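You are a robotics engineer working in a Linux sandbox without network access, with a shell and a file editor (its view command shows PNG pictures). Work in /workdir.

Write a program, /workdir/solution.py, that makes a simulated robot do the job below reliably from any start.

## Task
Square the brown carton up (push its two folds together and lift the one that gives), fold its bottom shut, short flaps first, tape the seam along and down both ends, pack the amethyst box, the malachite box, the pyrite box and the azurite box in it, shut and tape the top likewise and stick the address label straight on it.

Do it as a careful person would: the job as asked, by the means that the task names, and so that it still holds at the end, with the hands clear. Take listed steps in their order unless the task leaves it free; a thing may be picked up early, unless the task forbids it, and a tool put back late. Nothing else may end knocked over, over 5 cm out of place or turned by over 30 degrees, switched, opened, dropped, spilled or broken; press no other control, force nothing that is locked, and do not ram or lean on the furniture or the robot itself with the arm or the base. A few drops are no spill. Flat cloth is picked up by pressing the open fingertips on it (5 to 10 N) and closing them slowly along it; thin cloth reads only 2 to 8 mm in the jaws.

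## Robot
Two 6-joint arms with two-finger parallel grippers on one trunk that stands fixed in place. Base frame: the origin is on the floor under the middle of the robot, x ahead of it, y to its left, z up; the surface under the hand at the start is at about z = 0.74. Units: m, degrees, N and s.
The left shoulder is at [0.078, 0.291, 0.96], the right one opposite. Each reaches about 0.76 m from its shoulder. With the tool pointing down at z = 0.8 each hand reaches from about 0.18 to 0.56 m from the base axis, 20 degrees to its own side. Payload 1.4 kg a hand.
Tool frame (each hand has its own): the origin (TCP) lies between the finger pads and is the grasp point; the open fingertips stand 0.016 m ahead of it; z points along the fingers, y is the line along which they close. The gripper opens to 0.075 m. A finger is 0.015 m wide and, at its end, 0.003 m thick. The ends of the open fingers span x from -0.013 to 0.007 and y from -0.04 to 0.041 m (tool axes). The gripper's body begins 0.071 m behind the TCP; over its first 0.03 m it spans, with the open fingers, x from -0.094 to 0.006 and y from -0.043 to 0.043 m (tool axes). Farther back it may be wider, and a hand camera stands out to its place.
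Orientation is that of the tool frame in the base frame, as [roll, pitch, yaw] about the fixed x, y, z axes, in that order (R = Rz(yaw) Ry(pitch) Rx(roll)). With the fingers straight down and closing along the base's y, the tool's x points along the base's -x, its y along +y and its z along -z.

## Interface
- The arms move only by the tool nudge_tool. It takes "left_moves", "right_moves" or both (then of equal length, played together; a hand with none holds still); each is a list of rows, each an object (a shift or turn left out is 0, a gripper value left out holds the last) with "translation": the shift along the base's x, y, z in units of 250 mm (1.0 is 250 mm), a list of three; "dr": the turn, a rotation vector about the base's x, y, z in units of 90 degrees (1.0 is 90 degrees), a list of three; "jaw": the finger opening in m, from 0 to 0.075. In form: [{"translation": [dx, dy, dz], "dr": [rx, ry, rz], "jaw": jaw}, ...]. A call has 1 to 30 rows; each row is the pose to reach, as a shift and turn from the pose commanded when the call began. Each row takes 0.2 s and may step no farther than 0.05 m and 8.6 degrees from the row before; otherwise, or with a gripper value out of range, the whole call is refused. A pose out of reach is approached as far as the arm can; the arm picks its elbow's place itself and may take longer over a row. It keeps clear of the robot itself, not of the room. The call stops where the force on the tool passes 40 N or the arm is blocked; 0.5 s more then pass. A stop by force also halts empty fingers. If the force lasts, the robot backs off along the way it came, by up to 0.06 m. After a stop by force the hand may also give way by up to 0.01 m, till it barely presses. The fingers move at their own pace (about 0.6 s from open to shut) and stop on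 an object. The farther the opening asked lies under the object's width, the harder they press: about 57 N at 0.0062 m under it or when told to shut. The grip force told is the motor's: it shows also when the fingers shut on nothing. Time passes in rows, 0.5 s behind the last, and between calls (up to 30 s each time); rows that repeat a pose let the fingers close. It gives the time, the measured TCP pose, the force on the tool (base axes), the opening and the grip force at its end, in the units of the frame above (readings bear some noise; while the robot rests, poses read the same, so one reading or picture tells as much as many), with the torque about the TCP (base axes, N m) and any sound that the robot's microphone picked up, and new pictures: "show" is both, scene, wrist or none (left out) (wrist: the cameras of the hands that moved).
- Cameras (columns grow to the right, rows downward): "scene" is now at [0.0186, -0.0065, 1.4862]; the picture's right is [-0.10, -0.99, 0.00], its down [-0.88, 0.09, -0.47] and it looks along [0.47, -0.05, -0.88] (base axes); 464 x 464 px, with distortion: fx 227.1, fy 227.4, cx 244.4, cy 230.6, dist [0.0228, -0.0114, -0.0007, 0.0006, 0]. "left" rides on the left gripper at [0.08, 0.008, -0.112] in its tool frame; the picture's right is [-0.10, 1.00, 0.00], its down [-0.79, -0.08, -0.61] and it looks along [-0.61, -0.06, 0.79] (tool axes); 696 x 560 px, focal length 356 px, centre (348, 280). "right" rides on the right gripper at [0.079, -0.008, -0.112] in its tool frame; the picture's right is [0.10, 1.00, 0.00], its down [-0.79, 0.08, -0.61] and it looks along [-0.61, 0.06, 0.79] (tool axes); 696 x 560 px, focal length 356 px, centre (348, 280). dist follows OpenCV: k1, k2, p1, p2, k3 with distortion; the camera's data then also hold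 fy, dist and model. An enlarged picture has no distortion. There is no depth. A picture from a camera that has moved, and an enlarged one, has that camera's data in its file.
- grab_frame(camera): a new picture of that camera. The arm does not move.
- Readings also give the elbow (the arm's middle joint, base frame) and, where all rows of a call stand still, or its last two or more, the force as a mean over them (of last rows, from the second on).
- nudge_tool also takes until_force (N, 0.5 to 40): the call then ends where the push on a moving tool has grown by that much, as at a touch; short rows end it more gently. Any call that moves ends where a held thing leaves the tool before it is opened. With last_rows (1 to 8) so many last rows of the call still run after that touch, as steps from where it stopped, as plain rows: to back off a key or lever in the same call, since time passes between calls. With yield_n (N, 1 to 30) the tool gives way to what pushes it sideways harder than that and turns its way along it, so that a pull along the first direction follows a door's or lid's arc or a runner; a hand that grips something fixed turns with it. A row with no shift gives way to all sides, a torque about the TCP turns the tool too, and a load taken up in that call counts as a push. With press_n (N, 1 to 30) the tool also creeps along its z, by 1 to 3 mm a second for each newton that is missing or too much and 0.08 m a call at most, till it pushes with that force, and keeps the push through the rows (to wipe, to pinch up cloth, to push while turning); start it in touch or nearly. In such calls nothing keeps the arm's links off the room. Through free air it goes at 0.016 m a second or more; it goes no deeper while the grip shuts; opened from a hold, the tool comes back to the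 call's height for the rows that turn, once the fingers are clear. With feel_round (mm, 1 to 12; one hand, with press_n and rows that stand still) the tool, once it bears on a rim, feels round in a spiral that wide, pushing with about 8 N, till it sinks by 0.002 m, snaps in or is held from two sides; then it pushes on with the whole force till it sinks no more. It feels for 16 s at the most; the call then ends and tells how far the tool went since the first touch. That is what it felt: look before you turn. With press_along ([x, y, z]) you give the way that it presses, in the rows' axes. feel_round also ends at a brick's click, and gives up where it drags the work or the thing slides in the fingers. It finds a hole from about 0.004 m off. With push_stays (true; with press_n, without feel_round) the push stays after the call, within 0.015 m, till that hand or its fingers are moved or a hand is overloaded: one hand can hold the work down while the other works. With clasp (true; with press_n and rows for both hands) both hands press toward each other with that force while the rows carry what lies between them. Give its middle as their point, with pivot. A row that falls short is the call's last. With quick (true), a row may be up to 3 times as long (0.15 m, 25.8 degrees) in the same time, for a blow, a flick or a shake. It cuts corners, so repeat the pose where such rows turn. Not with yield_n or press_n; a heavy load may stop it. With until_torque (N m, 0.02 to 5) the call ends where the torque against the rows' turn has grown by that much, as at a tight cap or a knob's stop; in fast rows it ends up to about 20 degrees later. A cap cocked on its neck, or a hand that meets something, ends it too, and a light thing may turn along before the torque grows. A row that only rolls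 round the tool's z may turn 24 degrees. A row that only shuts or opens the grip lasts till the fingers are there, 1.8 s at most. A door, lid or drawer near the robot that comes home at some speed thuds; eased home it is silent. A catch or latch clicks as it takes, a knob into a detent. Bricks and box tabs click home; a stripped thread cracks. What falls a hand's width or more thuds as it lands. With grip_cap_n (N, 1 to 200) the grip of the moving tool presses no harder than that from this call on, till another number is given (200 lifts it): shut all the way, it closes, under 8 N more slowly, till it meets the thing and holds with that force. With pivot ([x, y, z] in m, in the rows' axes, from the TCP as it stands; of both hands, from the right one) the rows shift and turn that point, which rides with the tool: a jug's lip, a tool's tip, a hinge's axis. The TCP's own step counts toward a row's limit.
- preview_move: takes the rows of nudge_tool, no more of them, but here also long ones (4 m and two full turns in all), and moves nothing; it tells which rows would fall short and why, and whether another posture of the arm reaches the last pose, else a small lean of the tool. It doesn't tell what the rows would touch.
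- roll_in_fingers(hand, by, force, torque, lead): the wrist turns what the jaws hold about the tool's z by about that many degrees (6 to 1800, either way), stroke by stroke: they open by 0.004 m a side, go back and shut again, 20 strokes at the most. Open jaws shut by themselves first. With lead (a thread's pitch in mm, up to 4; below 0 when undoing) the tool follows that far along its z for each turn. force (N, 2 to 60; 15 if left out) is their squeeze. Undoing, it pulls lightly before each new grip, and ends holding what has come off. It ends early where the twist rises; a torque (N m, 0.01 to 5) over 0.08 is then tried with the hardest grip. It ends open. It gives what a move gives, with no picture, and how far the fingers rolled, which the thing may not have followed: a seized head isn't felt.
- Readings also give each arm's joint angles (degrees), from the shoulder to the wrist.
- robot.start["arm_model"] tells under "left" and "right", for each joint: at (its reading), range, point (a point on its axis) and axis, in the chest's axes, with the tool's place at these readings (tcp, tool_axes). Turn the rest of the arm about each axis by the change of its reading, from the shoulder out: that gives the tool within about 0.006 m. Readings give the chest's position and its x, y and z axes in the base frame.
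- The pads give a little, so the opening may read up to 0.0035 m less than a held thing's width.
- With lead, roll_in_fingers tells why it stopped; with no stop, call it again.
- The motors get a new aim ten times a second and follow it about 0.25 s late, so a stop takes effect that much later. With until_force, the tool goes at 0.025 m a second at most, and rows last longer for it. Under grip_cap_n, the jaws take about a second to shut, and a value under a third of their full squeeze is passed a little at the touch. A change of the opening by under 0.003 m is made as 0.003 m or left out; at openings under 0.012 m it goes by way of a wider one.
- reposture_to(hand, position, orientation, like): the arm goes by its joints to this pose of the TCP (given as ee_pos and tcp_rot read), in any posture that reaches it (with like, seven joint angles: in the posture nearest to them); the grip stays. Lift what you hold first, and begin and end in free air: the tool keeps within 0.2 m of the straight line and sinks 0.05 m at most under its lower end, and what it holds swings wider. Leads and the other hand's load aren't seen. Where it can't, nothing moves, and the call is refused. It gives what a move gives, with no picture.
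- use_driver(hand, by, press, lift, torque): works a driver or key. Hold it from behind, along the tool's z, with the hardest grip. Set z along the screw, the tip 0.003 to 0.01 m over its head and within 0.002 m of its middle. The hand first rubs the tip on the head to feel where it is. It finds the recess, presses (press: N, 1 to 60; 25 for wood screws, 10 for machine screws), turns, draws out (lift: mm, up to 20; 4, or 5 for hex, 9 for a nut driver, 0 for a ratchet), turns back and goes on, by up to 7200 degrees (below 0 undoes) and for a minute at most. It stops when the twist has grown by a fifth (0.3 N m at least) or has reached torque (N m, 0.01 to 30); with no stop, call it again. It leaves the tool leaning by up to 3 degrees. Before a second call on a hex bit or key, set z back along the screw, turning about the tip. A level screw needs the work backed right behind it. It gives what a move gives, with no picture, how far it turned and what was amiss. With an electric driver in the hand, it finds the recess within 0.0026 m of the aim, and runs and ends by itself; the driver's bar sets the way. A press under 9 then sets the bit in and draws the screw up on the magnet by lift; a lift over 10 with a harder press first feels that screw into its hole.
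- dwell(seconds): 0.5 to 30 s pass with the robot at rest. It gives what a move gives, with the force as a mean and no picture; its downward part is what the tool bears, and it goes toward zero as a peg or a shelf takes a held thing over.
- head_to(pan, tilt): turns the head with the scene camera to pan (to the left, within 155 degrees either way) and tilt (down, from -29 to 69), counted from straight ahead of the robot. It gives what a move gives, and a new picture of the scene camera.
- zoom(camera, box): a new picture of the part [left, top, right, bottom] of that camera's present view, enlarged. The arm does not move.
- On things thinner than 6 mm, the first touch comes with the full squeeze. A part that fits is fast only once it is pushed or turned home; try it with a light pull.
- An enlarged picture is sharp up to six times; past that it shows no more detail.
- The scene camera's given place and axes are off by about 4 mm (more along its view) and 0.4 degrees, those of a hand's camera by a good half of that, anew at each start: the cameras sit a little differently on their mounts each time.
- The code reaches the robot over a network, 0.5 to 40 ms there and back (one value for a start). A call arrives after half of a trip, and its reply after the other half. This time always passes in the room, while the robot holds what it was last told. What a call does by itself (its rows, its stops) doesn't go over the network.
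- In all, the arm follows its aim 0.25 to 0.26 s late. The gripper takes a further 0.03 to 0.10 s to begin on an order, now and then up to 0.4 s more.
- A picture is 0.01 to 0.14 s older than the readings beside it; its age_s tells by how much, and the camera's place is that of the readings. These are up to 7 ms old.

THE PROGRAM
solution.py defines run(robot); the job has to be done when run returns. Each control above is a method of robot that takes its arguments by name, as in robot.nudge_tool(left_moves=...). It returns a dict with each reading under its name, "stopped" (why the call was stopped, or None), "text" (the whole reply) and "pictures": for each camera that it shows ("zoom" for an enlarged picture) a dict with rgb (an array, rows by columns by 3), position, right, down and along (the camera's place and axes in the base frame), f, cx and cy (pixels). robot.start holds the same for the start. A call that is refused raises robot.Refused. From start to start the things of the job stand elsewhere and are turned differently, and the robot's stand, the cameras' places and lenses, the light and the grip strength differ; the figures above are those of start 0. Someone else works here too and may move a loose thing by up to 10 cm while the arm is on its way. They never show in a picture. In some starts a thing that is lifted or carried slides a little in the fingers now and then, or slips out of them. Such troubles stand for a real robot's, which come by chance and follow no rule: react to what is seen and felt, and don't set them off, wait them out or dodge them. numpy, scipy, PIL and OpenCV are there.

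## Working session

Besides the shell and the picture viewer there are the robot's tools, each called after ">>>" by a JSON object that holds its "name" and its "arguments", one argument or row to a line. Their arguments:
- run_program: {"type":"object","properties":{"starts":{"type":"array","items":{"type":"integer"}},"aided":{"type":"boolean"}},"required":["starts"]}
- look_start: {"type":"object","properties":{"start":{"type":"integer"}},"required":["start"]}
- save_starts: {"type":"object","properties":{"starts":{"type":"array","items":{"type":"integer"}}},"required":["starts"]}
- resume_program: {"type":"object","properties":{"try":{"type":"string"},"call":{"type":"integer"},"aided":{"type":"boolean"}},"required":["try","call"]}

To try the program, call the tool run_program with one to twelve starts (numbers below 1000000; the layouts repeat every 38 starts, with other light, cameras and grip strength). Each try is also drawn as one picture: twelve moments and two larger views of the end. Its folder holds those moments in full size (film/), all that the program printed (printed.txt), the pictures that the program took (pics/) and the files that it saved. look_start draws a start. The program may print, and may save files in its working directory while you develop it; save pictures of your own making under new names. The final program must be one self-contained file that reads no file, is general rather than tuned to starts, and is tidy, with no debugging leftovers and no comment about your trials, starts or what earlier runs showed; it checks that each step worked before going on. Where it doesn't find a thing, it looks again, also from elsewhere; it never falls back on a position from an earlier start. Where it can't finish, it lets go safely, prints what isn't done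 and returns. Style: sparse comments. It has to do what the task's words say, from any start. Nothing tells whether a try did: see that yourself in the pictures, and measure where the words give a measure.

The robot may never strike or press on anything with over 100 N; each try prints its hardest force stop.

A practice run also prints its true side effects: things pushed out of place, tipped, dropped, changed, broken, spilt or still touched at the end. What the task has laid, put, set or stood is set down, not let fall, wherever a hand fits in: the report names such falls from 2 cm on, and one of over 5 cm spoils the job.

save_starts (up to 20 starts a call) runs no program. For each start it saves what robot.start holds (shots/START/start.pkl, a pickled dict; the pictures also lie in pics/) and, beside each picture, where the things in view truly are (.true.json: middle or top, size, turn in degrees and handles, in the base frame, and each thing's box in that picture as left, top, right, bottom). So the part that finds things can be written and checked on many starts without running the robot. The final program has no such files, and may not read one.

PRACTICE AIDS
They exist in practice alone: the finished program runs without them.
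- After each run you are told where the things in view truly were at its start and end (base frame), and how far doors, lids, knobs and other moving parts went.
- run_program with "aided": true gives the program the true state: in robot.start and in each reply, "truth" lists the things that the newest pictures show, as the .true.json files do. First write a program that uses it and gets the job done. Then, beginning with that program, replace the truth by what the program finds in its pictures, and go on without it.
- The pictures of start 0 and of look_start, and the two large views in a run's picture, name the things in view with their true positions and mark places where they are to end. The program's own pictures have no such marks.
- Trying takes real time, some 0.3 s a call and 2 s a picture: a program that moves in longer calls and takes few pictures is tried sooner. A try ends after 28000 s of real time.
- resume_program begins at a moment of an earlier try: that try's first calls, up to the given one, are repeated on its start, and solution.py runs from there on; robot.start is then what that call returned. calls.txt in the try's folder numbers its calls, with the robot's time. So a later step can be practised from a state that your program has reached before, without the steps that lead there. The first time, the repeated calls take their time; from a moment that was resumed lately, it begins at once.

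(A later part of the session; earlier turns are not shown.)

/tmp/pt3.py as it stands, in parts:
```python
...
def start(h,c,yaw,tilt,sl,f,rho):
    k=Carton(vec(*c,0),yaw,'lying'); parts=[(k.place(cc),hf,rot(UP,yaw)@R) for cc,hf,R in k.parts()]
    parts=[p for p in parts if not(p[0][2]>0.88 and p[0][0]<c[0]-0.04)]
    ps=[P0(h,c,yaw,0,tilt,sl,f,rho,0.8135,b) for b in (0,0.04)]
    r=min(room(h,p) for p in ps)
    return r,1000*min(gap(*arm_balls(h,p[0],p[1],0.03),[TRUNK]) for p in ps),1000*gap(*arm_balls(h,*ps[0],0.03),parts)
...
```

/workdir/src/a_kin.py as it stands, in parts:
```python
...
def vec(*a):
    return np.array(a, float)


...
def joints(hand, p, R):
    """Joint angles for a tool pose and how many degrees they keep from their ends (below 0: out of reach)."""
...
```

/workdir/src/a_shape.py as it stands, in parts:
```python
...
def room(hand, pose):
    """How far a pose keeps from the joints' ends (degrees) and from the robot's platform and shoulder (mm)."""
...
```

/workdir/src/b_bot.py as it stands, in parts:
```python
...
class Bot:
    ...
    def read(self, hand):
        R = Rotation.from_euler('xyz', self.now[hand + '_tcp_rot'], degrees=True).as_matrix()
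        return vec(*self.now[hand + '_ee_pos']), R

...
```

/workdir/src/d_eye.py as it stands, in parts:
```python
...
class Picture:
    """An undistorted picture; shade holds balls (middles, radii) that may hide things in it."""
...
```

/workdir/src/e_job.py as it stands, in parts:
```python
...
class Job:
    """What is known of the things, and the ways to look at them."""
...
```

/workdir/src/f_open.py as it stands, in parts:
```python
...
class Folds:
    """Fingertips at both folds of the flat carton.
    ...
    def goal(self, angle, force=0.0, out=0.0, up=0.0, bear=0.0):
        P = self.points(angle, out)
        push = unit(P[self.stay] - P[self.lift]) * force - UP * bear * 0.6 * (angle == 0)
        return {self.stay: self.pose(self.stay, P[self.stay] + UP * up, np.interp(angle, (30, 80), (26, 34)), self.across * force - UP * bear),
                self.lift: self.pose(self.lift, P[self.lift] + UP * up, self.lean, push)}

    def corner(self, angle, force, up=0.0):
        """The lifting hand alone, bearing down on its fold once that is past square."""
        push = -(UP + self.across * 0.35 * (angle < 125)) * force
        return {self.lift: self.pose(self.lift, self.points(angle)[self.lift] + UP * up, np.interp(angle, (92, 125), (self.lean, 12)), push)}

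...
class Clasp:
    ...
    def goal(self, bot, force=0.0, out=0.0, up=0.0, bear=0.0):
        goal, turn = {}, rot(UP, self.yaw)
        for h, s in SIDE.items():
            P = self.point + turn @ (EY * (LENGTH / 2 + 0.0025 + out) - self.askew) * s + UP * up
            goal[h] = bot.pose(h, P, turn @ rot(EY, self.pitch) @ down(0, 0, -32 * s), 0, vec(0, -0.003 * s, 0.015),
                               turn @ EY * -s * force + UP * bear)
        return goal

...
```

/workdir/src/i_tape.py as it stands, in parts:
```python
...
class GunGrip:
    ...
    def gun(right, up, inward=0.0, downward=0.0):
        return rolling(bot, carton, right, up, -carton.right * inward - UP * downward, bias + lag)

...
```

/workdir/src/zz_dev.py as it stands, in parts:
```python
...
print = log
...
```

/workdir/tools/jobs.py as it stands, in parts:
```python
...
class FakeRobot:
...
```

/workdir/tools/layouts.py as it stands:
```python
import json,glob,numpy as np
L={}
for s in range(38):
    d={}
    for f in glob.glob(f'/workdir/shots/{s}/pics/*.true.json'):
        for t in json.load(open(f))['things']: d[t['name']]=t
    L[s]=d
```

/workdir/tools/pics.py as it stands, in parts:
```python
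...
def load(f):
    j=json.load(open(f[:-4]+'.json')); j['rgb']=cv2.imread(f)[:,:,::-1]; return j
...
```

```bash
cd /workdir && cat tools/vis.py tools/show.py tools/jobs.py src/zz_dev.py src/z_run.py
```

```text
import glob,pickle,time,sys,json
exec(''.join(open(f).read() for f in sorted(glob.glob('/workdir/src/[a-x]*.py'))))
np.set_printoptions(precision=4,suppress=True,linewidth=200)
def draw(pic,things,k=1.0,pitch=0.006):
    im=cv2.resize(np.clip(pic.rgb,0,255).astype('u1'),None,fx=k,fy=k,interpolation=cv2.INTER_CUBIC)
    for t in things:
        if t is None: continue
        for u,v in pic.pixel(t.place(outline(pic,t,pitch)[0])): cv2.circle(im,(int(((u+.5)*k-.5)*8),int(((v+.5)*k-.5)*8)),5,(0,255,255),-1,cv2.LINE_AA,3)
    return im
def sheet(ims,cols,w=None,fn='/tmp/m.png'):
    h0,w0=ims[0].shape[:2]; w=w or w0; ims=[cv2.resize(i,(w,w*h0//w0),interpolation=cv2.INTER_AREA) for i in ims]
    while len(ims)%cols: ims.append(ims[0]*0)
    cv2.imwrite(fn,np.vstack([np.hstack(ims[i:i+cols]) for i in range(0,len(ims),cols)])[:,:,::-1])
# show.py RUN pattern [indices...] : saved looks with the believed things drawn in
import sys
exec(open('/workdir/tools/vis.py').read())
def thaw(o): return globals()[o[1]](**{k:v for k,v in o[2].items() if k not in('swing','front')}) if o else None
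def looks(run,pat=''):
    out=[]
    for f in sorted(glob.glob(f'/workdir/runs/{run}/looks/*.pkl')):
        d=pickle.load(open(f,'rb'))
        if pat in d['kind']+' '+d['who']: d['pic']=Picture(d['data'],d['shade']); d['things']={k:thaw(v) for k,v in d['things'].items()}; d['f']=f[-15:-4]; out.append(d)
    return out
if __name__=='__main__' and len(sys.argv)>1:
    ls=looks(sys.argv[1],sys.argv[2]); print(len(ls)); ls=[ls[int(i)] for i in sys.argv[3:]] or ls
    print([(d['f'],d['who'][:14]) for d in ls])
    ims=[cv2.resize(draw(d['pic'],[] if os.environ.get('P') else d['things'].values()),(560,500)) for d in ls] if (os:=__import__('os')) else 0
    sheet(ims,min(3,len(ims)),int(os.environ.get('W',460)))
# exec after vis.py: mkjob(s) = offline Job of a layout (from the saved starts)
import os
exec(open('/workdir/tools/layouts.py').read())
class FakeRobot:
    def __init__(s,st): s.start=st
GUNS=pickle.load(open('/workdir/tools/guns.pkl','rb')) if os.path.exists('/workdir/tools/guns.pkl') else {}
def mkjob(s):
    st=pickle.load(open(f'/workdir/shots/{s}/start.pkl','rb')); job=Job(FakeRobot(st)); d=L[s]
    job.boxes={n:Box(level(d[n+' box']['centre']),wrap(d[n+' box']['yaw'],180)) for n in BOXES}
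    t=d['address label']; job.label=Label(level(t['centre']),t['yaw']+90)
    w=d['brown carton back wall']; B=vec(*w['pivot']); u=unit(level(vec(*w['centre'])-B))
    turned=bool(u[1]<0); job.carton=Carton(level(B+u*0.175),yaw_of(u*(-1 if turned else 1))-90,'flat',turned)
    if s in GUNS: job.gun=job.gun_home=Gun(*GUNS[s])
    job.table_from = min(c[0] - np.abs(R[0]) @ half for c, half, R in job.blocks(job.label))
    if job.gun: job.spot=work_spot(job)
    return job


import pickle, glob, builtins, traceback, os
np.set_printoptions(precision=3, suppress=True, linewidth=200)
def log(*a):
    with open('log.txt', 'a') as f: builtins.print(*a, file=f)
print = log
KNOWN = {}
def truth(b):
    d = {t['name'].replace('brown carton', 'C'): t for t in b.now.get('truth') or []}; KNOWN.update(d); return d
def tcarton(d):
    for a, c in (('C', 'C back wall'), ('C left wall', 'C right wall'), ('C left top flap', 'C right top flap'), ('C left bottom flap', 'C right bottom flap'), ('C front top flap', 'C back top flap'), ('C front bottom flap', 'C back bottom flap')):
        if a in d and c in d: k = 'pivot' if 'flap' in a else 'centre'; return (vec(*d[a][k]) + vec(*d[c][k])) / 2
def tstate(b):
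    d = truth(b); m = tcarton(d); s = '' if m is None else 'C' + mm(m)
    if 'C' in d: s += f" y{d['C']['yaw']:.0f} t{d['C']['tilt']}"
    g = lambda n: f"{d[n]['now']:.0f}" if n in d else '?'
    s += ' W' + g('C left wall')
    for e in ('bottom', 'top'): s += f' {e[0].upper()}' + '/'.join(g(f'C {w} {e} flap') for w in ('left', 'right', 'front', 'back'))
    return s
def inside(b):
    d = truth(b)
    if 'C inside' not in KNOWN: return '?'
    c = KNOWN['C inside']; P = vec(*c.get('centre', c.get('top'))); yaw = wrap(c['yaw'] - 90, 180)
    return ' '.join(f"{n[:3]}{mm((rot(UP, -yaw) @ (vec(*d[n + ' box']['centre']) - level(P))) * vec(1, -1, 1))}y{wrap(d[n + ' box']['yaw'] - yaw, 180):.0f}" for n in BOXES if n + ' box' in d and apart(d[n + ' box']['centre'], P) < 0.12)
def mm(v): return '[' + ' '.join(f'{x*1000:.0f}' for x in v) + ']'
def caller():
    return '<'.join(f.name for f in traceback.extract_stack()[::-1] if f.name[0] not in '<_' and f.name not in ('caller', 'go', 'play', 'run', 'look', 'attempt', 'carry_out'))[:48]
def tgun(b):
    t = truth(b).get('red tape gun')
    return '' if t is None else f"G{mm(t['centre'])}y{t['yaw']:.0f}t{t['tilt']}"
def rollpos(b):
    if JOB.gun_grip is not WORKING: return ''
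    c = JOB.carton; d = b.point('right', WORKING.in_hand(ROLLER)) - c.at(); return 'R' + mm((d @ c.right, d @ c.ahead, d[2]))
_play = Bot.play
def _p(self, paths, slack=1.0, **o):
    for h, path in paths.items():
        w = min(path, key=lambda p: room(h, p))
        if room(h, w) < 1.5: log('   !! reach', caller(), h, round(room(h, w)), np.round(joints(h, w[0], w[1])[0]))
    free = JOB.gun_grip is WORKING and 'right' in paths and self.load['right'] and 'carry_gun' in caller() and len(paths['right']) > 8
    if free and DROP[1] < DROPS and RNG.uniform() < CHANCE:
        k = int(len(paths['right']) * RNG.uniform(0.15, 0.95)); DROP[1] += 1; d, DROP[1] = DROP[1], 99
        _play(self, {h: p[:k] for h, p in paths.items()}, slack, **o)
        log('  FORCED DROP', caller(), rollpos(self)); self.load['right'] = ()
        p, R = self.aim['right']; _play(self, {'right': [(p, R, 0.06)] * 4 + [(p - R[:, 2] * 0.015 * i + UP * 0.005 * i, R, 0.06) for i in (1, 2, 3, 4)] + [(p - R[:, 2] * 0.06 + UP * 0.02, R, 0.0)] * 3}, 5); DROP[1] = d
        JOB.look((0.42, -0.2, 0.8), 0.7); log('     fell', tgun(self), tstate(self))
        raise Trouble('forced drop')
    try: _play(self, paths, slack, **o)
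    finally:
        with open('moves.txt', 'a') as f: builtins.print(f"{self.now['t']:.0f}", caller()[:30], *[f"{h[0]}{mm(self.point(h))} e{mm(self.read(h)[0]-self.aim[h][0])} w{self.width(h)*1000:.0f}" for h in paths], rollpos(self), tgun(self) if 'gun' in caller() else '', tstate(self), self.now.pop('sound', ''), file=f)
Bot.play = _p
_Pic = Picture.__init__
def _pi(self, data, shade=None): _Pic(self, data, shade); self.data = data
Picture.__init__ = _pi
SHOTS = []
def _keep(job, pic, kind):
    os.makedirs('looks', exist_ok=True); b = job.bot
    n = f"looks/{b.now['t']:07.1f}_{len(SHOTS):03d}.pkl"; SHOTS.append(n)
    pickle.dump(dict(data=pic.data, shade=pic.shade, who=caller(), kind=kind, now={k: v for k, v in b.now.items() if k not in ('pictures', 'text')},
                     offset={h: v.copy() for h, v in b.offset.items()}, things=freeze(dict(carton=job.carton, gun=job.gun, label=job.label, **job.boxes))), open(n, 'wb'))
    return pic
def freeze(o):
    if isinstance(o, Thing): return ('THING', type(o).__name__, dict(o.__dict__))
    if isinstance(o, Picture): return ('PIC', o.data)
    if isinstance(o, dict): return {k: freeze(v) for k, v in o.items()}
    return o
def thaw(o):
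    if isinstance(o, tuple) and len(o) and isinstance(o[0], str) and o[0] == 'THING': return globals()[o[1]](**{k: v for k, v in o[2].items() if k != 'front'})
    if isinstance(o, tuple) and len(o) and isinstance(o[0], str) and o[0] == 'PIC': return Picture(o[1])
    if isinstance(o, dict): return {k: thaw(v) for k, v in o.items()}
    return o
_look, _lookf, _see = Job.look, Job.look_from, Job.see_carton
Job.look = lambda self, *a: _keep(self, _look(self, *a), 'scene')
Job.look_from = lambda self, h: _keep(self, _lookf(self, h), h)
_fc = fit_carton
def fit_carton(pic, guess, wide):
    r, sc = _fc(pic, guess, wide); b = JOB.bot; m = tcarton(truth(b))
    e = '' if r is None or m is None else mm((r.centre + KNOWN.get('cam', 0) - m)[:2])
    log(f"  {b.now['t']:.0f} see {caller()[11:].replace('see_carton<', '')[:26]}", r and f'{r.stance[:2]}{mm(r.centre[:2])} y{r.yaw:.0f} s{r.skew:.0f}', f'sc{sc:.2f} err{e}', tstate(b))
    return r, sc
def _key(b): return (round(b.now['t'], 1), *b.now['left_ee_pos'], *b.now['right_ee_pos'])
def run(robot):
    global JOB
    global RNG
    job = JOB = Job(robot); b = job.bot; first = 0; RNG = np.random.default_rng(int(abs(b.now['left_ee_pos'][0]) * 1e4) + SEED)
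    if FORCE:
        ck = pickle.load(open('/workdir/runs/' + FORCE, 'rb')); job.__dict__.update(thaw(ck['job'])); b.offset = ck['bot']['offset']; KNOWN.update(ck['known']); first = ck['i']
        recover(job)
    elif b.now['t'] > 1:
        for fn in sorted(glob.glob('/workdir/runs/*/ck_*.pkl'))[::-1]:
            ck = pickle.load(open(fn, 'rb'))
            if abs(ck['key'][0] - b.now['t']) < 0.35 and np.allclose(ck['key'][1:], _key(b)[1:], atol=0.0012):
                job.__dict__.update(thaw(ck['job'])); b.__dict__.update(ck['bot']); KNOWN.update(ck['known']); first = ck['i']; log('resumed', fn); break
        else: log('NO CHECKPOINT'); return
    for i, (what, step) in enumerate(STEPS):
        if i < first: continue
        pickle.dump(dict(key=_key(b), i=i, known=KNOWN, job=freeze({k: v for k, v in job.__dict__.items() if k not in ('robot', 'bot', 'held_box')}),
                         bot={k: v for k, v in b.__dict__.items() if k not in ('robot', 'now')}), open(f'ck_{i:02d}.pkl', 'wb'))
        if i >= LAST: break
        log(f"== {i} {step.__name__} t={b.now['t']}")
        try:
            if not carry_out(job, '  TROUBLE', step): let_go_safely(job); raise Trouble('gave up')
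        except Exception as e:
            log('FAILED', repr(e) if isinstance(e, Trouble) else traceback.format_exc()[-900:]); log(tstate(b)); job.look((0.42, -0.1, 0.8), 0.8); return
        if i == 0 and b.now.get('truth'):
            d = truth(b); es = [vec(*d[n + ' box']['centre']) - k.centre for n, k in job.boxes.items() if n + ' box' in d]
            KNOWN['cam'] = level(np.mean(es, axis=0)) if es else np.zeros(3)
            if CHEAT:
                for h in HANDS: b.offset[h] = KNOWN['cam'].copy()
            log('  cam', mm(KNOWN['cam'][:2]), 'flat', mm(job.carton.centre[:2]), round(job.carton.yaw), job.carton.turned, 'spot', mm(job.spot[:2]), 'edge', round(job.table_from, 2), 'gun', mm(job.gun.centre[:2]), round(job.gun.yaw))
        if step is calibrate: log('  offsets', *[mm(b.offset[h]) for h in HANDS])
    log('end', b.now['t'], tstate(b))
DROP = [None, 0]; DROPS = 0; CHANCE = 0.6; SEED = 0; LAST = 99; CHEAT = False; FORCE = None


# --------------------------------------------------------------------- run

def try_to(action, *arguments):
    try:
        action(*arguments)
    except Trouble as trouble:
        print(trouble)


def draw_back(job, hand):
    """Takes the push off a hand and brings it clear of the work; it keeps a load."""
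    bot = job.bot
    has_gun = hand == 'right' and job.gun_grip is not None
    p, R = bot.read(hand)
    parked = np.linalg.norm(p - links(hand, PARK)[4]) < 0.06
    p = p + UP * (0.035 if has_gun else 0.005)
    bot.go({hand: (p, R, None)}, step=0.01)
    if not bot.load[hand] and 0.001 < bot.width(hand) < 0.066 and (hand, job.label_state) != ('left', 'held'):
        bot.grip(hand, np.clip(bot.width(hand) + 0.012, 0.03, 0.075))
    for way in (UP * 0.06,) if has_gun else (R[:, 2] * -0.05, UP * 0.04):
        if not parked and room(hand, (p + way, R)) > 2:
            p = p + way
            bot.go({hand: (p, R, None)}, step=0.012)


def let_go_safely(job):
    """Sets down what the hands still hold, and parks them."""
    bot = job.bot
    for hand in HANDS:
        if bot.width(hand) < 0.012:
            bot.load[hand] = ()
    if not bot.load['right']:
        job.gun_grip = None
    for hand in HANDS:
        try_to(draw_back, job, hand)
    for hand in HANDS:
        if hand == 'right' and job.gun_grip is not None:
            try_to(put_gun, job, job.gun_from)
        elif bot.load[hand]:
            try_to(put_box, job, *job.held_box)
    try_to(job.park)
    try_to(bot.settle, *(hand for hand in HANDS if not bot.load[hand]))


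def recover(job):
    let_go_safely(job)
    if job.spot is not None:
        if job.carton.stance != 'flat' or job.others:
            job.recognise()
        job.look_round()


ATTEMPTS = 8
SHUTTING = (('fold the short flaps', fold_short_flaps), ('fold the long flaps', fold_long_flaps), ('tape one end', tape_end),
            ('turn the carton round', turn_round), ('tape the other end', tape_end))
STEPS = (('find the things', survey), ('find the fingertips', calibrate), ('square the carton up', square_up),
         ('stand it bottom up', stand_up), *((f'{what} (bottom)', step) for what, step in SHUTTING),
         ('turn it upright', turn_upright), ('pack the boxes', pack), *((f'{what} (top)', step) for what, step in SHUTTING),
         ('stick the label on', stick_label), ('put the tape gun back', return_gun))


def carry_out(job, what, step):
    for job.attempt in range(ATTEMPTS):
        try:
            if job.attempt:
                recover(job)
            step(job)
            return True
        except Trouble as trouble:
            print(f'{what}: {trouble}')
    return False


def run(robot):
    job = Job(robot)
    for done, (what, step) in enumerate(STEPS):
        if not carry_out(job, what, step):
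            let_go_safely(job)
            if job.gun is not None and job.gun_home is not None and step is not return_gun:
                try_to(return_gun, job)
                let_go_safely(job)
            print('Not done: ' + '; '.join(what for what, _ in STEPS[done:]))
            return
    print('All done.')
```

```bash
cd /workdir && cat > /tmp/a.py <<'EOF'
import sys; sys.argv=sys.argv[:1]
exec(open('/workdir/tools/show.py').read())
exec(open('/workdir/tools/jobs.py').read())
def thaw2(o):
    if isinstance(o, tuple) and len(o) and isinstance(o[0], str) and o[0] == 'THING': return globals()[o[1]](**{k: v for k, v in o[2].items() if k != 'front'})
    if isinstance(o, tuple) and len(o) and isinstance(o[0], str) and o[0] == 'PIC': return Picture(o[1])
    if isinstance(o, dict): return {k: thaw2(v) for k, v in o.items()}
    return o
def ckjob(fn):
    ck=pickle.load(open('/workdir/runs/'+fn,'rb'))
    job=Job(FakeRobot(pickle.load(open('/workdir/shots/0/start.pkl','rb')))); job.__dict__.update(thaw2(ck['job'])); job.bot.__dict__.update(ck['bot']); return job
EOF
cp /tmp/a.py tools/ckjob.py
cat > /tmp/b.py <<'EOF'
exec(open('/workdir/tools/ckjob.py').read())
job=ckjob('119_start175/ck_02.pkl'); bot=job.bot
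for c,y in (((0.33,-0.07),12),((0.332,-0.066),14),((0.332,-0.066),12),((0.33,-0.07),14),((0.33,-0.07),0),((0.33,-0.07),6),((0.35,-0.07),12)):
  for along in (-0.035,0,0.02):
    f=Folds(bot,replace(job.carton,centre=vec(*c,0),yaw=y),along)
    gs=[f.goal(0, out=0.02, up=0.04), f.goal(0, 8, bear=5), f.goal(6, 21, bear=5), f.goal(92, 4), f.goal(92, out=0.025, up=0.02), f.corner(120, 6), f.corner(138, 6)]
    w=min(((room(h,p),i,h,p) for i,g in enumerate(gs) for h,p in g.items()),key=lambda t:t[0])
    print(c,y,along,round(w[0],1),w[1],w[2],np.round(joints(w[2],w[3][0],w[3][1])[0]))
print(job.label.centre, job.gun.centre, job.table_from, job.spot)
EOF
python3 /tmp/b.py
```

```text
(0.33, -0.07) 12 -0.035 -17.4 3 left [ 25.  25. 149. -20.  61.  43.]
(0.33, -0.07) 12 0 3.8 4 left [ 16.  22. 144.  -3.  60.  32.]
(0.33, -0.07) 12 0.02 23.4 4 left [ 14.  24. 139.   0.  60.  30.]
(0.332, -0.066) 14 -0.035 -22.3 3 left [ 26.  24. 151. -22.  62.  45.]
(0.332, -0.066) 14 0 -2.9 4 left [ 16.  20. 147.  -5.  61.  34.]
(0.332, -0.066) 14 0.02 16.5 4 left [ 14.  23. 142.  -2.  60.  32.]
(0.332, -0.066) 12 -0.035 -15.5 3 left [ 24.  25. 149. -19.  61.  42.]
(0.332, -0.066) 12 0 5.8 4 left [ 15.  22. 144.  -2.  60.  31.]
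(0.332, -0.066) 12 0.02 25.4 4 left [ 13.  24. 139.   1.  60.  29.]
(0.33, -0.07) 14 -0.035 -24.1 3 left [ 27.  24. 151. -23.  63.  46.]
(0.33, -0.07) 14 0 -4.9 4 left [ 17.  20. 147.  -6.  61.  36.]
(0.33, -0.07) 14 0.02 14.5 4 left [ 14.  23. 142.  -3.  61.  33.]
(0.33, -0.07) 0 -0.035 16.1 1 right [ -5.  28. 134.  23.  58.  -6.]
(0.33, -0.07) 0 0 37.3 4 right [ 16.  11. 111.  51.  65.  18.]
(0.33, -0.07) 0 0.02 35.9 4 right [ 15.  15. 105.  52.  65.  17.]
(0.33, -0.07) 6 -0.035 -4.0 4 left [ 17.  22. 143.   0.  59.  27.]
(0.33, -0.07) 6 0 30.8 4 left [ 14.  26. 135.   6.  58.  24.]
(0.33, -0.07) 6 0.02 31.9 4 right [ 15.  19. 100.  56.  64.  10.]
(0.35, -0.07) 12 -0.035 -8.6 4 left [ 18.  20. 147.  -6.  61.  35.]
(0.35, -0.07) 12 0 23.8 4 left [ 15.  24. 139.  -0.  60.  31.]
(0.35, -0.07) 12 0.02 25.3 4 right [15. 28. 88. 63. 64.  4.]
[0.4669 0.1655 0.    ] [ 0.3848 -0.4395  0.    ] 0.19019925430437673 [ 0.37 -0.07  0.  ]
```

```bash
cd /workdir && cat src/a_shape.py; sed -n 228,444p src/f_open.py
```

```text
# --------------------------------------------------------------- clearance

@functools.lru_cache(maxsize=64)
def hand_balls(opening):
    """Balls (x, y, z, radius) in tool axes that fill the gripper and its camera."""
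    balls = [(0.08, 0, -0.112, 0.022), (0.045, 0, -0.122, 0.01), (0.01, 0, -0.135, 0.01),
             (-0.044, 0, -0.105, 0.032), (-0.044, 0, -0.14, 0.032), (-0.044, 0, -0.17, 0.034),
             (-0.08, 0, -0.092, 0.016)]
    for s in (-1, 1):
        y = opening / 2
        balls += [(-0.003, s * (y + 0.002), 0.01, 0.006), (-0.006, s * (y + 0.004), -0.006, 0.009),
                  (-0.006, s * (y + 0.009), -0.028, 0.011), (-0.024, s * (y + 0.009), -0.032, 0.011),
                  (-0.008, s * (y + 0.022), -0.053, 0.014), (-0.034, s * (y + 0.02), -0.056, 0.015),
                  (-0.06, s * (y + 0.02), -0.064, 0.014), (-0.083, s * (y + 0.024), -0.064, 0.013),
                  (-0.022, s * (y + 0.003), -0.003, 0.008), (-0.04, s * (y + 0.006), -0.022, 0.011),
                  (-0.06, s * (y + 0.008), -0.04, 0.012), (-0.082, s * (y + 0.01), -0.058, 0.013),
                  (-0.008, s * 0.034, -0.08, 0.013), (-0.044, s * 0.034, -0.08, 0.013), (-0.08, s * 0.034, -0.08, 0.013)]
    return np.array(balls)


def arm_balls(hand, p, R, opening, load=()):
    """Middles and radii of balls that fill the hand with its load, the wrist and the forearm."""
    _, elbow, wrist, centre = links(hand, joints(hand, p, R)[0])[:4]
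    across = unit(np.cross(UP, centre - vec(0.06, 0.3 * SIDE[hand], 0)))
    front = np.cross(unit(centre - wrist), across)
    balls = np.vstack([hand_balls(opening), *load])
    more = [centre + front * 0.055, wrist + front * 0.04] + [wrist + (elbow - wrist) * t for t in np.linspace(0, 1, 7)]
    return np.vstack([p + balls[:, :3] @ R.T, more]), np.r_[balls[:, 3], [0.043] * len(more)]


def room(hand, pose):
    """How far a pose keeps from the joints' ends (degrees) and from the robot's platform and shoulder (mm)."""
    p, R, opening = (*pose, None)[:3]
    q, spare = joints(hand, p, R)
    if spare < -10 or min(p[0], p[0] - 0.2 * R[0, 2]) > 0.3:
        return spare
    pitch, out = q[1:4].sum(), heading(-SIDE[hand] * q[0])
    wrist = p - R @ vec(TOOL_X, 0, TOOL_Z) + 0.055 * (UP * sin(pitch) - out * cos(pitch))
    balls = hand_balls(0.04 if opening is None else opening)
    (x, y, z), radii = np.vstack([p + balls[:, :3] @ R.T, wrist]).T, np.append(balls[:, 3], 0.043)
    platform = np.maximum(x - 0.168, z - 0.854) - radii
    shoulder = np.maximum(np.hypot(x - 0.06, y - 0.3 * SIDE[hand]) - 0.063, z - 0.985) - radii
    return min(spare, 1000 * platform.min(), 1000 * shoulder.min())


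def least_room(*goals):
    return min(room(hand, pose) for goal in goals for hand, pose in goal.items())


def block(centre, size, yaw):
    return np.asarray(centre, float), np.asarray(size, float) / 2, rot(UP, yaw)


def gap(middles, radii, blocks):
    """Least distance of the balls from the blocks; below 0 where they overlap."""
    least = np.inf
    for centre, half, R in blocks:
        d = np.abs((middles - centre) @ R) - half
        d = np.linalg.norm(np.maximum(d, 0), axis=1) + np.minimum(d.max(axis=1), 0)
        least = min(least, (d - radii).min())
    return least
class Raising:
    """The left hand, come aslant, on the upper flap at the near end of the lying carton, which it stands up there."""
    lying: Carton
    there: Carton
    aslant: float
    overlap: float = 0.03
    LEAD = 25

    def stage(self, angle, up):
        """The carton's middle and turn. Up to the hand's own lead it rises on its edge; from there on it hangs free."""
        corner = vec(self.there.middle[2] - TABLE, 0, -(WIDTH + CARD) / 2)
        t = max(0, (angle - self.LEAD) / (90 - self.LEAD))
        tipped = self.lying.middle + rot(UP, self.lying.yaw) @ (corner - rot(EY, min(angle, self.LEAD)) @ corner)
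        middle = level(tipped + (self.there.middle - tipped) * t, TABLE - (rot(EY, angle) @ corner)[2] + 0.02 + up)
        return middle, rot(UP, self.lying.yaw * (1 - t))

    def goal(self, bot, angle, up=0.0, back=0.0, jaw=None):
        middle, turn = self.stage(angle, up)
        R = turn @ rot(EY, max(angle, self.LEAD)) @ frame(heading(self.aslant), UP)
        flap = vec(np.interp(angle, (self.LEAD, 90), (self.overlap, 0.03)) - 0.118, 0.025, 0) + rot(EX, self.lying.skew) @ UP * WIDTH / 2
        return {'left': bot.pose('left', middle + turn @ rot(EY, angle) @ flap - R[:, 2] * back, R, jaw)}

    def reach(self, bot):
        return least_room(self.goal(bot, 0, 0, 0.075, 0.07), self.goal(bot, 0, -0.012, 0, 0.07), self.goal(bot, 92, 0.016))

    def clearance(self, blocks):
        """How far the far end keeps from the blocks on its way; hanging, it trails the hand."""
        rim = np.array([(self.there.middle[2] - TABLE, y, z) for y in np.linspace(-0.108, 0.108, 9) for z in np.linspace(-0.073, 0.073, 7)])
        stages = [(angle, *self.stage(angle, -0.005)) for angle in (0, 25, 45, 60, 75, 90)]
        return gap(np.vstack([middle + rim @ (turn @ rot(EY, angle)).T + EX * 0.025 * (angle > 45) for angle, middle, turn in stages]), 0, blocks)

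    def cost(self, job):
        return 0.5 * max(0, 3 - self.reach(job.bot)) + 150 * max(0, 0.025 - self.clearance(job.blocks(job.carton)))


def best_raising(job, lying):
    there = replace(lying, yaw=0, skew=0, stance='upright' if lying.is_shut else 'bottom up', flaps=UNFOLDED)
    others, plans = job.blocks(job.carton), []
    for aside in (0, 0.02, 0.04):
        raising = max((Raising(lying, replace(there, centre=job.spot - EY * aside), aslant) for aslant in (-45, -51, -57)),
                      key=lambda raising: min(raising.reach(job.bot), 12))
        if plans and raising.reach(job.bot) < 2:
            break
        plans.append(raising)
        if raising.clearance(others) > 0.03:
            break
    return plans[-1]


def lying_place(job, inset):
    """Where the carton can lie clear of the other things, so far in from the table's edge, and be stood up again."""
    short, others = FLAP / 2 * job.carton.is_shut, job.blocks(job.carton)
    rim = dots(rectangle(0.118 - short, 0.108, LABEL_Z) + rectangle(0.118 - short, 0.108, 0.76), 0.02)[0] - EX * short
    nearest = max(job.spot[0] + 0.015, job.table_from + inset)

    def cost(lying):
        return (best_raising(job, lying).cost(job) + 20 * apart(lying.centre, job.spot + EX * 0.025)
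                + 300 * max(0, 0.015 - gap(lying.place(rim), 0, others)))
    return min((replace(job.carton, centre=vec(nearest + x, job.spot[1] + y, 0), yaw=0, skew=0, stance='lying')
                for x in (0, 0.01, 0.02, 0.03, 0.04) for y in (0, -0.02, -0.04, -0.06)), key=cost)


def lay_down(job):
    """Tips the standing carton ahead on to its far wall.

    The wrists turn just as fast as it rises on its edge, so it is all one whether it turns with them or swings between
    the fingertips.
    """
    bot, force, there = job.bot, 3.5, replace(lying_place(job, 0.135), turned=False)
    grip = vec(-0.028, 0, -0.007 if job.carton.is_shut else 0.004)
    end = there.middle + rot(EY, 90) @ grip
    edge = level(there.middle - EX * (WALL / 2 + FLAP), TABLE)

    def arc(angle):
        return edge + rot(EY, angle - 90) @ (end - edge)

    def utmost(point, yaw, pitches):
        fine = [p for p in pitches if least_room(Clasp(point, yaw, p).goal(bot, out=0.03, up=0.03)) > 4]
        return fine[0] if fine else pitches[-1]
    first = utmost(job.carton.middle + rot(UP, job.carton.yaw) @ grip, job.carton.yaw, np.arange(-39, -10, 3))
    turn = min(57, utmost(end, 0, np.arange(21, 0, -3)) - first)
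    start = take_by_ends(job, grip, force, pitch=first)
    # With its heavy end swinging under, the shut carton may go all the way round.
    job.expect(there, *[replace(there, stance='upright', flaps=UNFOLDED)] * there.is_shut)
    slip = 0.01 + 0.012 * (job.carton.is_shut + job.attempt % 3)
    rise = [Clasp(level(start.point + (arc(46) - start.point) * t, arc(min(turn * t, 42))[2] + max(0.01, slip * t)),
                  start.yaw * (1 - t), first + turn * t) for t in np.linspace(0, 1, 9)[1:]]
    bot.go(*[clasp.goal(bot, force, bear=0.25) for clasp in rise], step=0.008, turn=4)
    roll = [Clasp(P, 0, first + turn) for P in (arc(46), arc(58), arc(72) - UP * 0.003, end + UP * 0.018, end - vec(0.025, 0, 0.003))]
    for clasp in roll:
        bot.go(clasp.goal(bot, force, bear=-0.5), step=0.008)
    let_go(bot, roll[-1])
    job.recognise()
    if job.carton.stance == 'bottom up':
        raise Trouble('the carton did not tip over')


def raise_up(job):
    """Stands the lying carton on its far end."""
    bot, lead = job.bot, Raising.LEAD
    raising = best_raising(job, job.carton)
    if raising.cost(job) > 0.5:
        there = lying_place(job, 0.07)
        if best_raising(job, there).cost(job) < raising.cost(job) - 0.5 and job.carton.differs(there, 0.012, 6):
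            slide(job, there)
            job.park()
            raising = best_raising(job, job.carton)
    pic = job.hover(lambda: replace(raising, lying=job.carton).goal(bot, 0, 0, 0.075, 0.07), 0)
    finger, R = bot.point('left', vec(-0.003, 0.035, 0.016)), bot.read('left')[1]
    seen = find_tip(pic, finger, R @ vec(0, 0.6, 0.8))
    short = 0 if seen is None else np.clip((finger - seen) @ R[:, 2], -0.012, 0.012)
    print('   finger', seen is not None and mm(finger - seen), round(short, 3))
    raising = replace(raising, lying=job.carton)

    def hold(*where, **how):
        return raising.goal(bot, *where, **how)

    def check_pinch(widest):
        if not 0.0005 < bot.width('left') < widest:
            bot.go(hold(0, -0.012), hold(0, -0.012, jaw=0.07), step=0.008, hold=3)
            bot.go(hold(0, -0.008, 0.09), step=0.012)
            raise Trouble('the flap is not in the fingers')
    bot.go(hold(0, -0.008, 0.05))
    bot.settle('left')
    job.expect(raising.there)
    # Where the hand comes too far over the flap, its edge jams the roots of the fingers.
    for overlap in (0.031, 0.019, 0.008):
        raising = replace(raising, overlap=overlap + short + 0.006 * (job.attempt % 2))
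        bot.go(hold(0, -0.012, jaw=0.07), step=0.012, hold=2)
        if bot.grip('left', 0, 7, grip_cap_n=9) < 0.024:
            break
    check_pinch(0.024)
    bot.go(hold(lead / 3), hold(lead * 2 / 3), hold(lead), step=0.008)
    bot.grip('left', 0, 4, grip_cap_n=30)
    check_pinch(0.008)
    for angles in ((lead, 40, 50), (60, 70), (80,)):
        bot.go(*[hold(a, 0.016) for a in angles], step=0.01, turn=4)
    bot.go(hold(92, 0.006), hold(90, -0.018), step=0.006, turn=4, hold=1)
    if bot.lag('left')[2] > 0.025:
        # Its far edge has come to rest on something.
        raising = replace(raising, there=replace(raising.there, centre=raising.there.centre - vec(0.015, 0.025, 0)))
        bot.go(hold(90, 0.075), hold(92, 0.006), hold(90, -0.018), step=0.008, hold=1)
    bot.go(hold(90, -0.018, jaw=0.03), hold=3)
    bot.go(hold(90, -0.012, 0.065), step=0.012)
    job.recognise()
    if job.carton.stance == 'lying':
        raise Trouble('the carton does not stand')


def stand_up(job):
    """A carton that lay with its bottom away from the robot needs two more quarter turns."""
    while job.carton.stance == 'lying' or job.carton.turned:
        if job.carton.stance == 'lying':
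            raise_up(job)
        else:
            lay_down(job)
    straighten(job)


def turn_upright(job):
    if job.carton.stance == 'bottom up':
        straighten(job)
        lay_down(job)
    if job.carton.stance == 'lying':
        raise_up(job)


def straighten(job, yaw=0.0, within=7.0):
    """Slides the standing carton back to the work spot, and square, where it has drifted."""
    for _ in range(3):
        skew = job.carton.skew
        if not job.carton.differs(Thing(job.spot, yaw), 0.018, within) and -5 < skew < 12:
            return
        askew = EX * (0.018 if skew < -3 else 0.005 * (job.carton.stance == 'bottom up' and skew < 6))
        slide(job, replace(job.carton, centre=job.spot, yaw=yaw, skew=0), askew)


def cheeks(bot, M, yaw, force=0.0, out=0.0):
    """Closed fingertips on both long walls, for any yaw from 0 to -180."""
    def through(*values):
        return np.interp(-yaw, (0, 90, 180), values)
    more = max(0, M[0] - 0.39) * 250
    axes = {'left': down(through(0, -10, 0), through(22, 18, 25 + more), through(-33, -35, -47)),
            'right': down(0, through(5 + more, 10, 22), 33)}
    return {h: bot.pose(h, M - heading(yaw) * SIDE[h] * (WIDTH / 2 + 0.008 + out) - UP * 0.018, axes[h], 0,
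                        force=heading(yaw) * SIDE[h] * force) for h in HANDS}


def turn_round(job):
    """Turns the shut carton till its taped end is on the left."""
    bot = job.bot

    def taped_yaw(likely):
        """The yaw at which the taped end is the right one; the likelier of the two where both ends look alike."""
        pic, ends = job.see_carton(), np.array([0.07, 0.08, 0.09, 0.1])
        carton = replace(job.carton, yaw=likely + wrap(job.carton.yaw - likely, 180))
        print('   ends', np.round(seam_tint(pic, carton, -ends), 2), np.round(seam_tint(pic, carton, ends), 2))
        return carton.yaw - 180 * (seam_tint(pic, carton, -ends).sum() > seam_tint(pic, carton, ends).sum() + 0.15)
    yaw = wrap(taped_yaw(0) + 90) - 90 if job.attempt else job.carton.yaw
    if yaw < -140:
        return straighten(job)
    job.hover(lambda: cheeks(bot, job.carton.at(), yaw + wrap(job.carton.yaw - yaw, 180), out=0.025), 0.045)
    M, yaw = job.carton.at(), yaw + wrap(job.carton.yaw - yaw, 180)
    there = level(job.spot, M[2])
    bot.go(cheeks(bot, M, yaw, out=0.025))
    bot.settle(*HANDS)
    job.carton = replace(job.carton, yaw=90)
    job.expect(replace(job.carton, centre=job.spot, yaw=2))
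    bot.go(cheeks(bot, M, yaw), cheeks(bot, M, yaw, 3), step=0.012)
    bot.go(*[cheeks(bot, M + (there - M) * t, yaw + (-196 - yaw) * t, 3) for t in np.linspace(0, 1, 30)[1:]], turn=7)
    free = cheeks(bot, there, -196, out=0.02)
    bot.go(free, {h: raised(pose, 0.045) for h, pose in free.items()}, step=0.015)
    job.park()
    job.recognise()
    if abs(wrap(taped_yaw(-180) + 180)) > 40:
        raise Trouble('the carton did not turn round')
    straighten(job)
```

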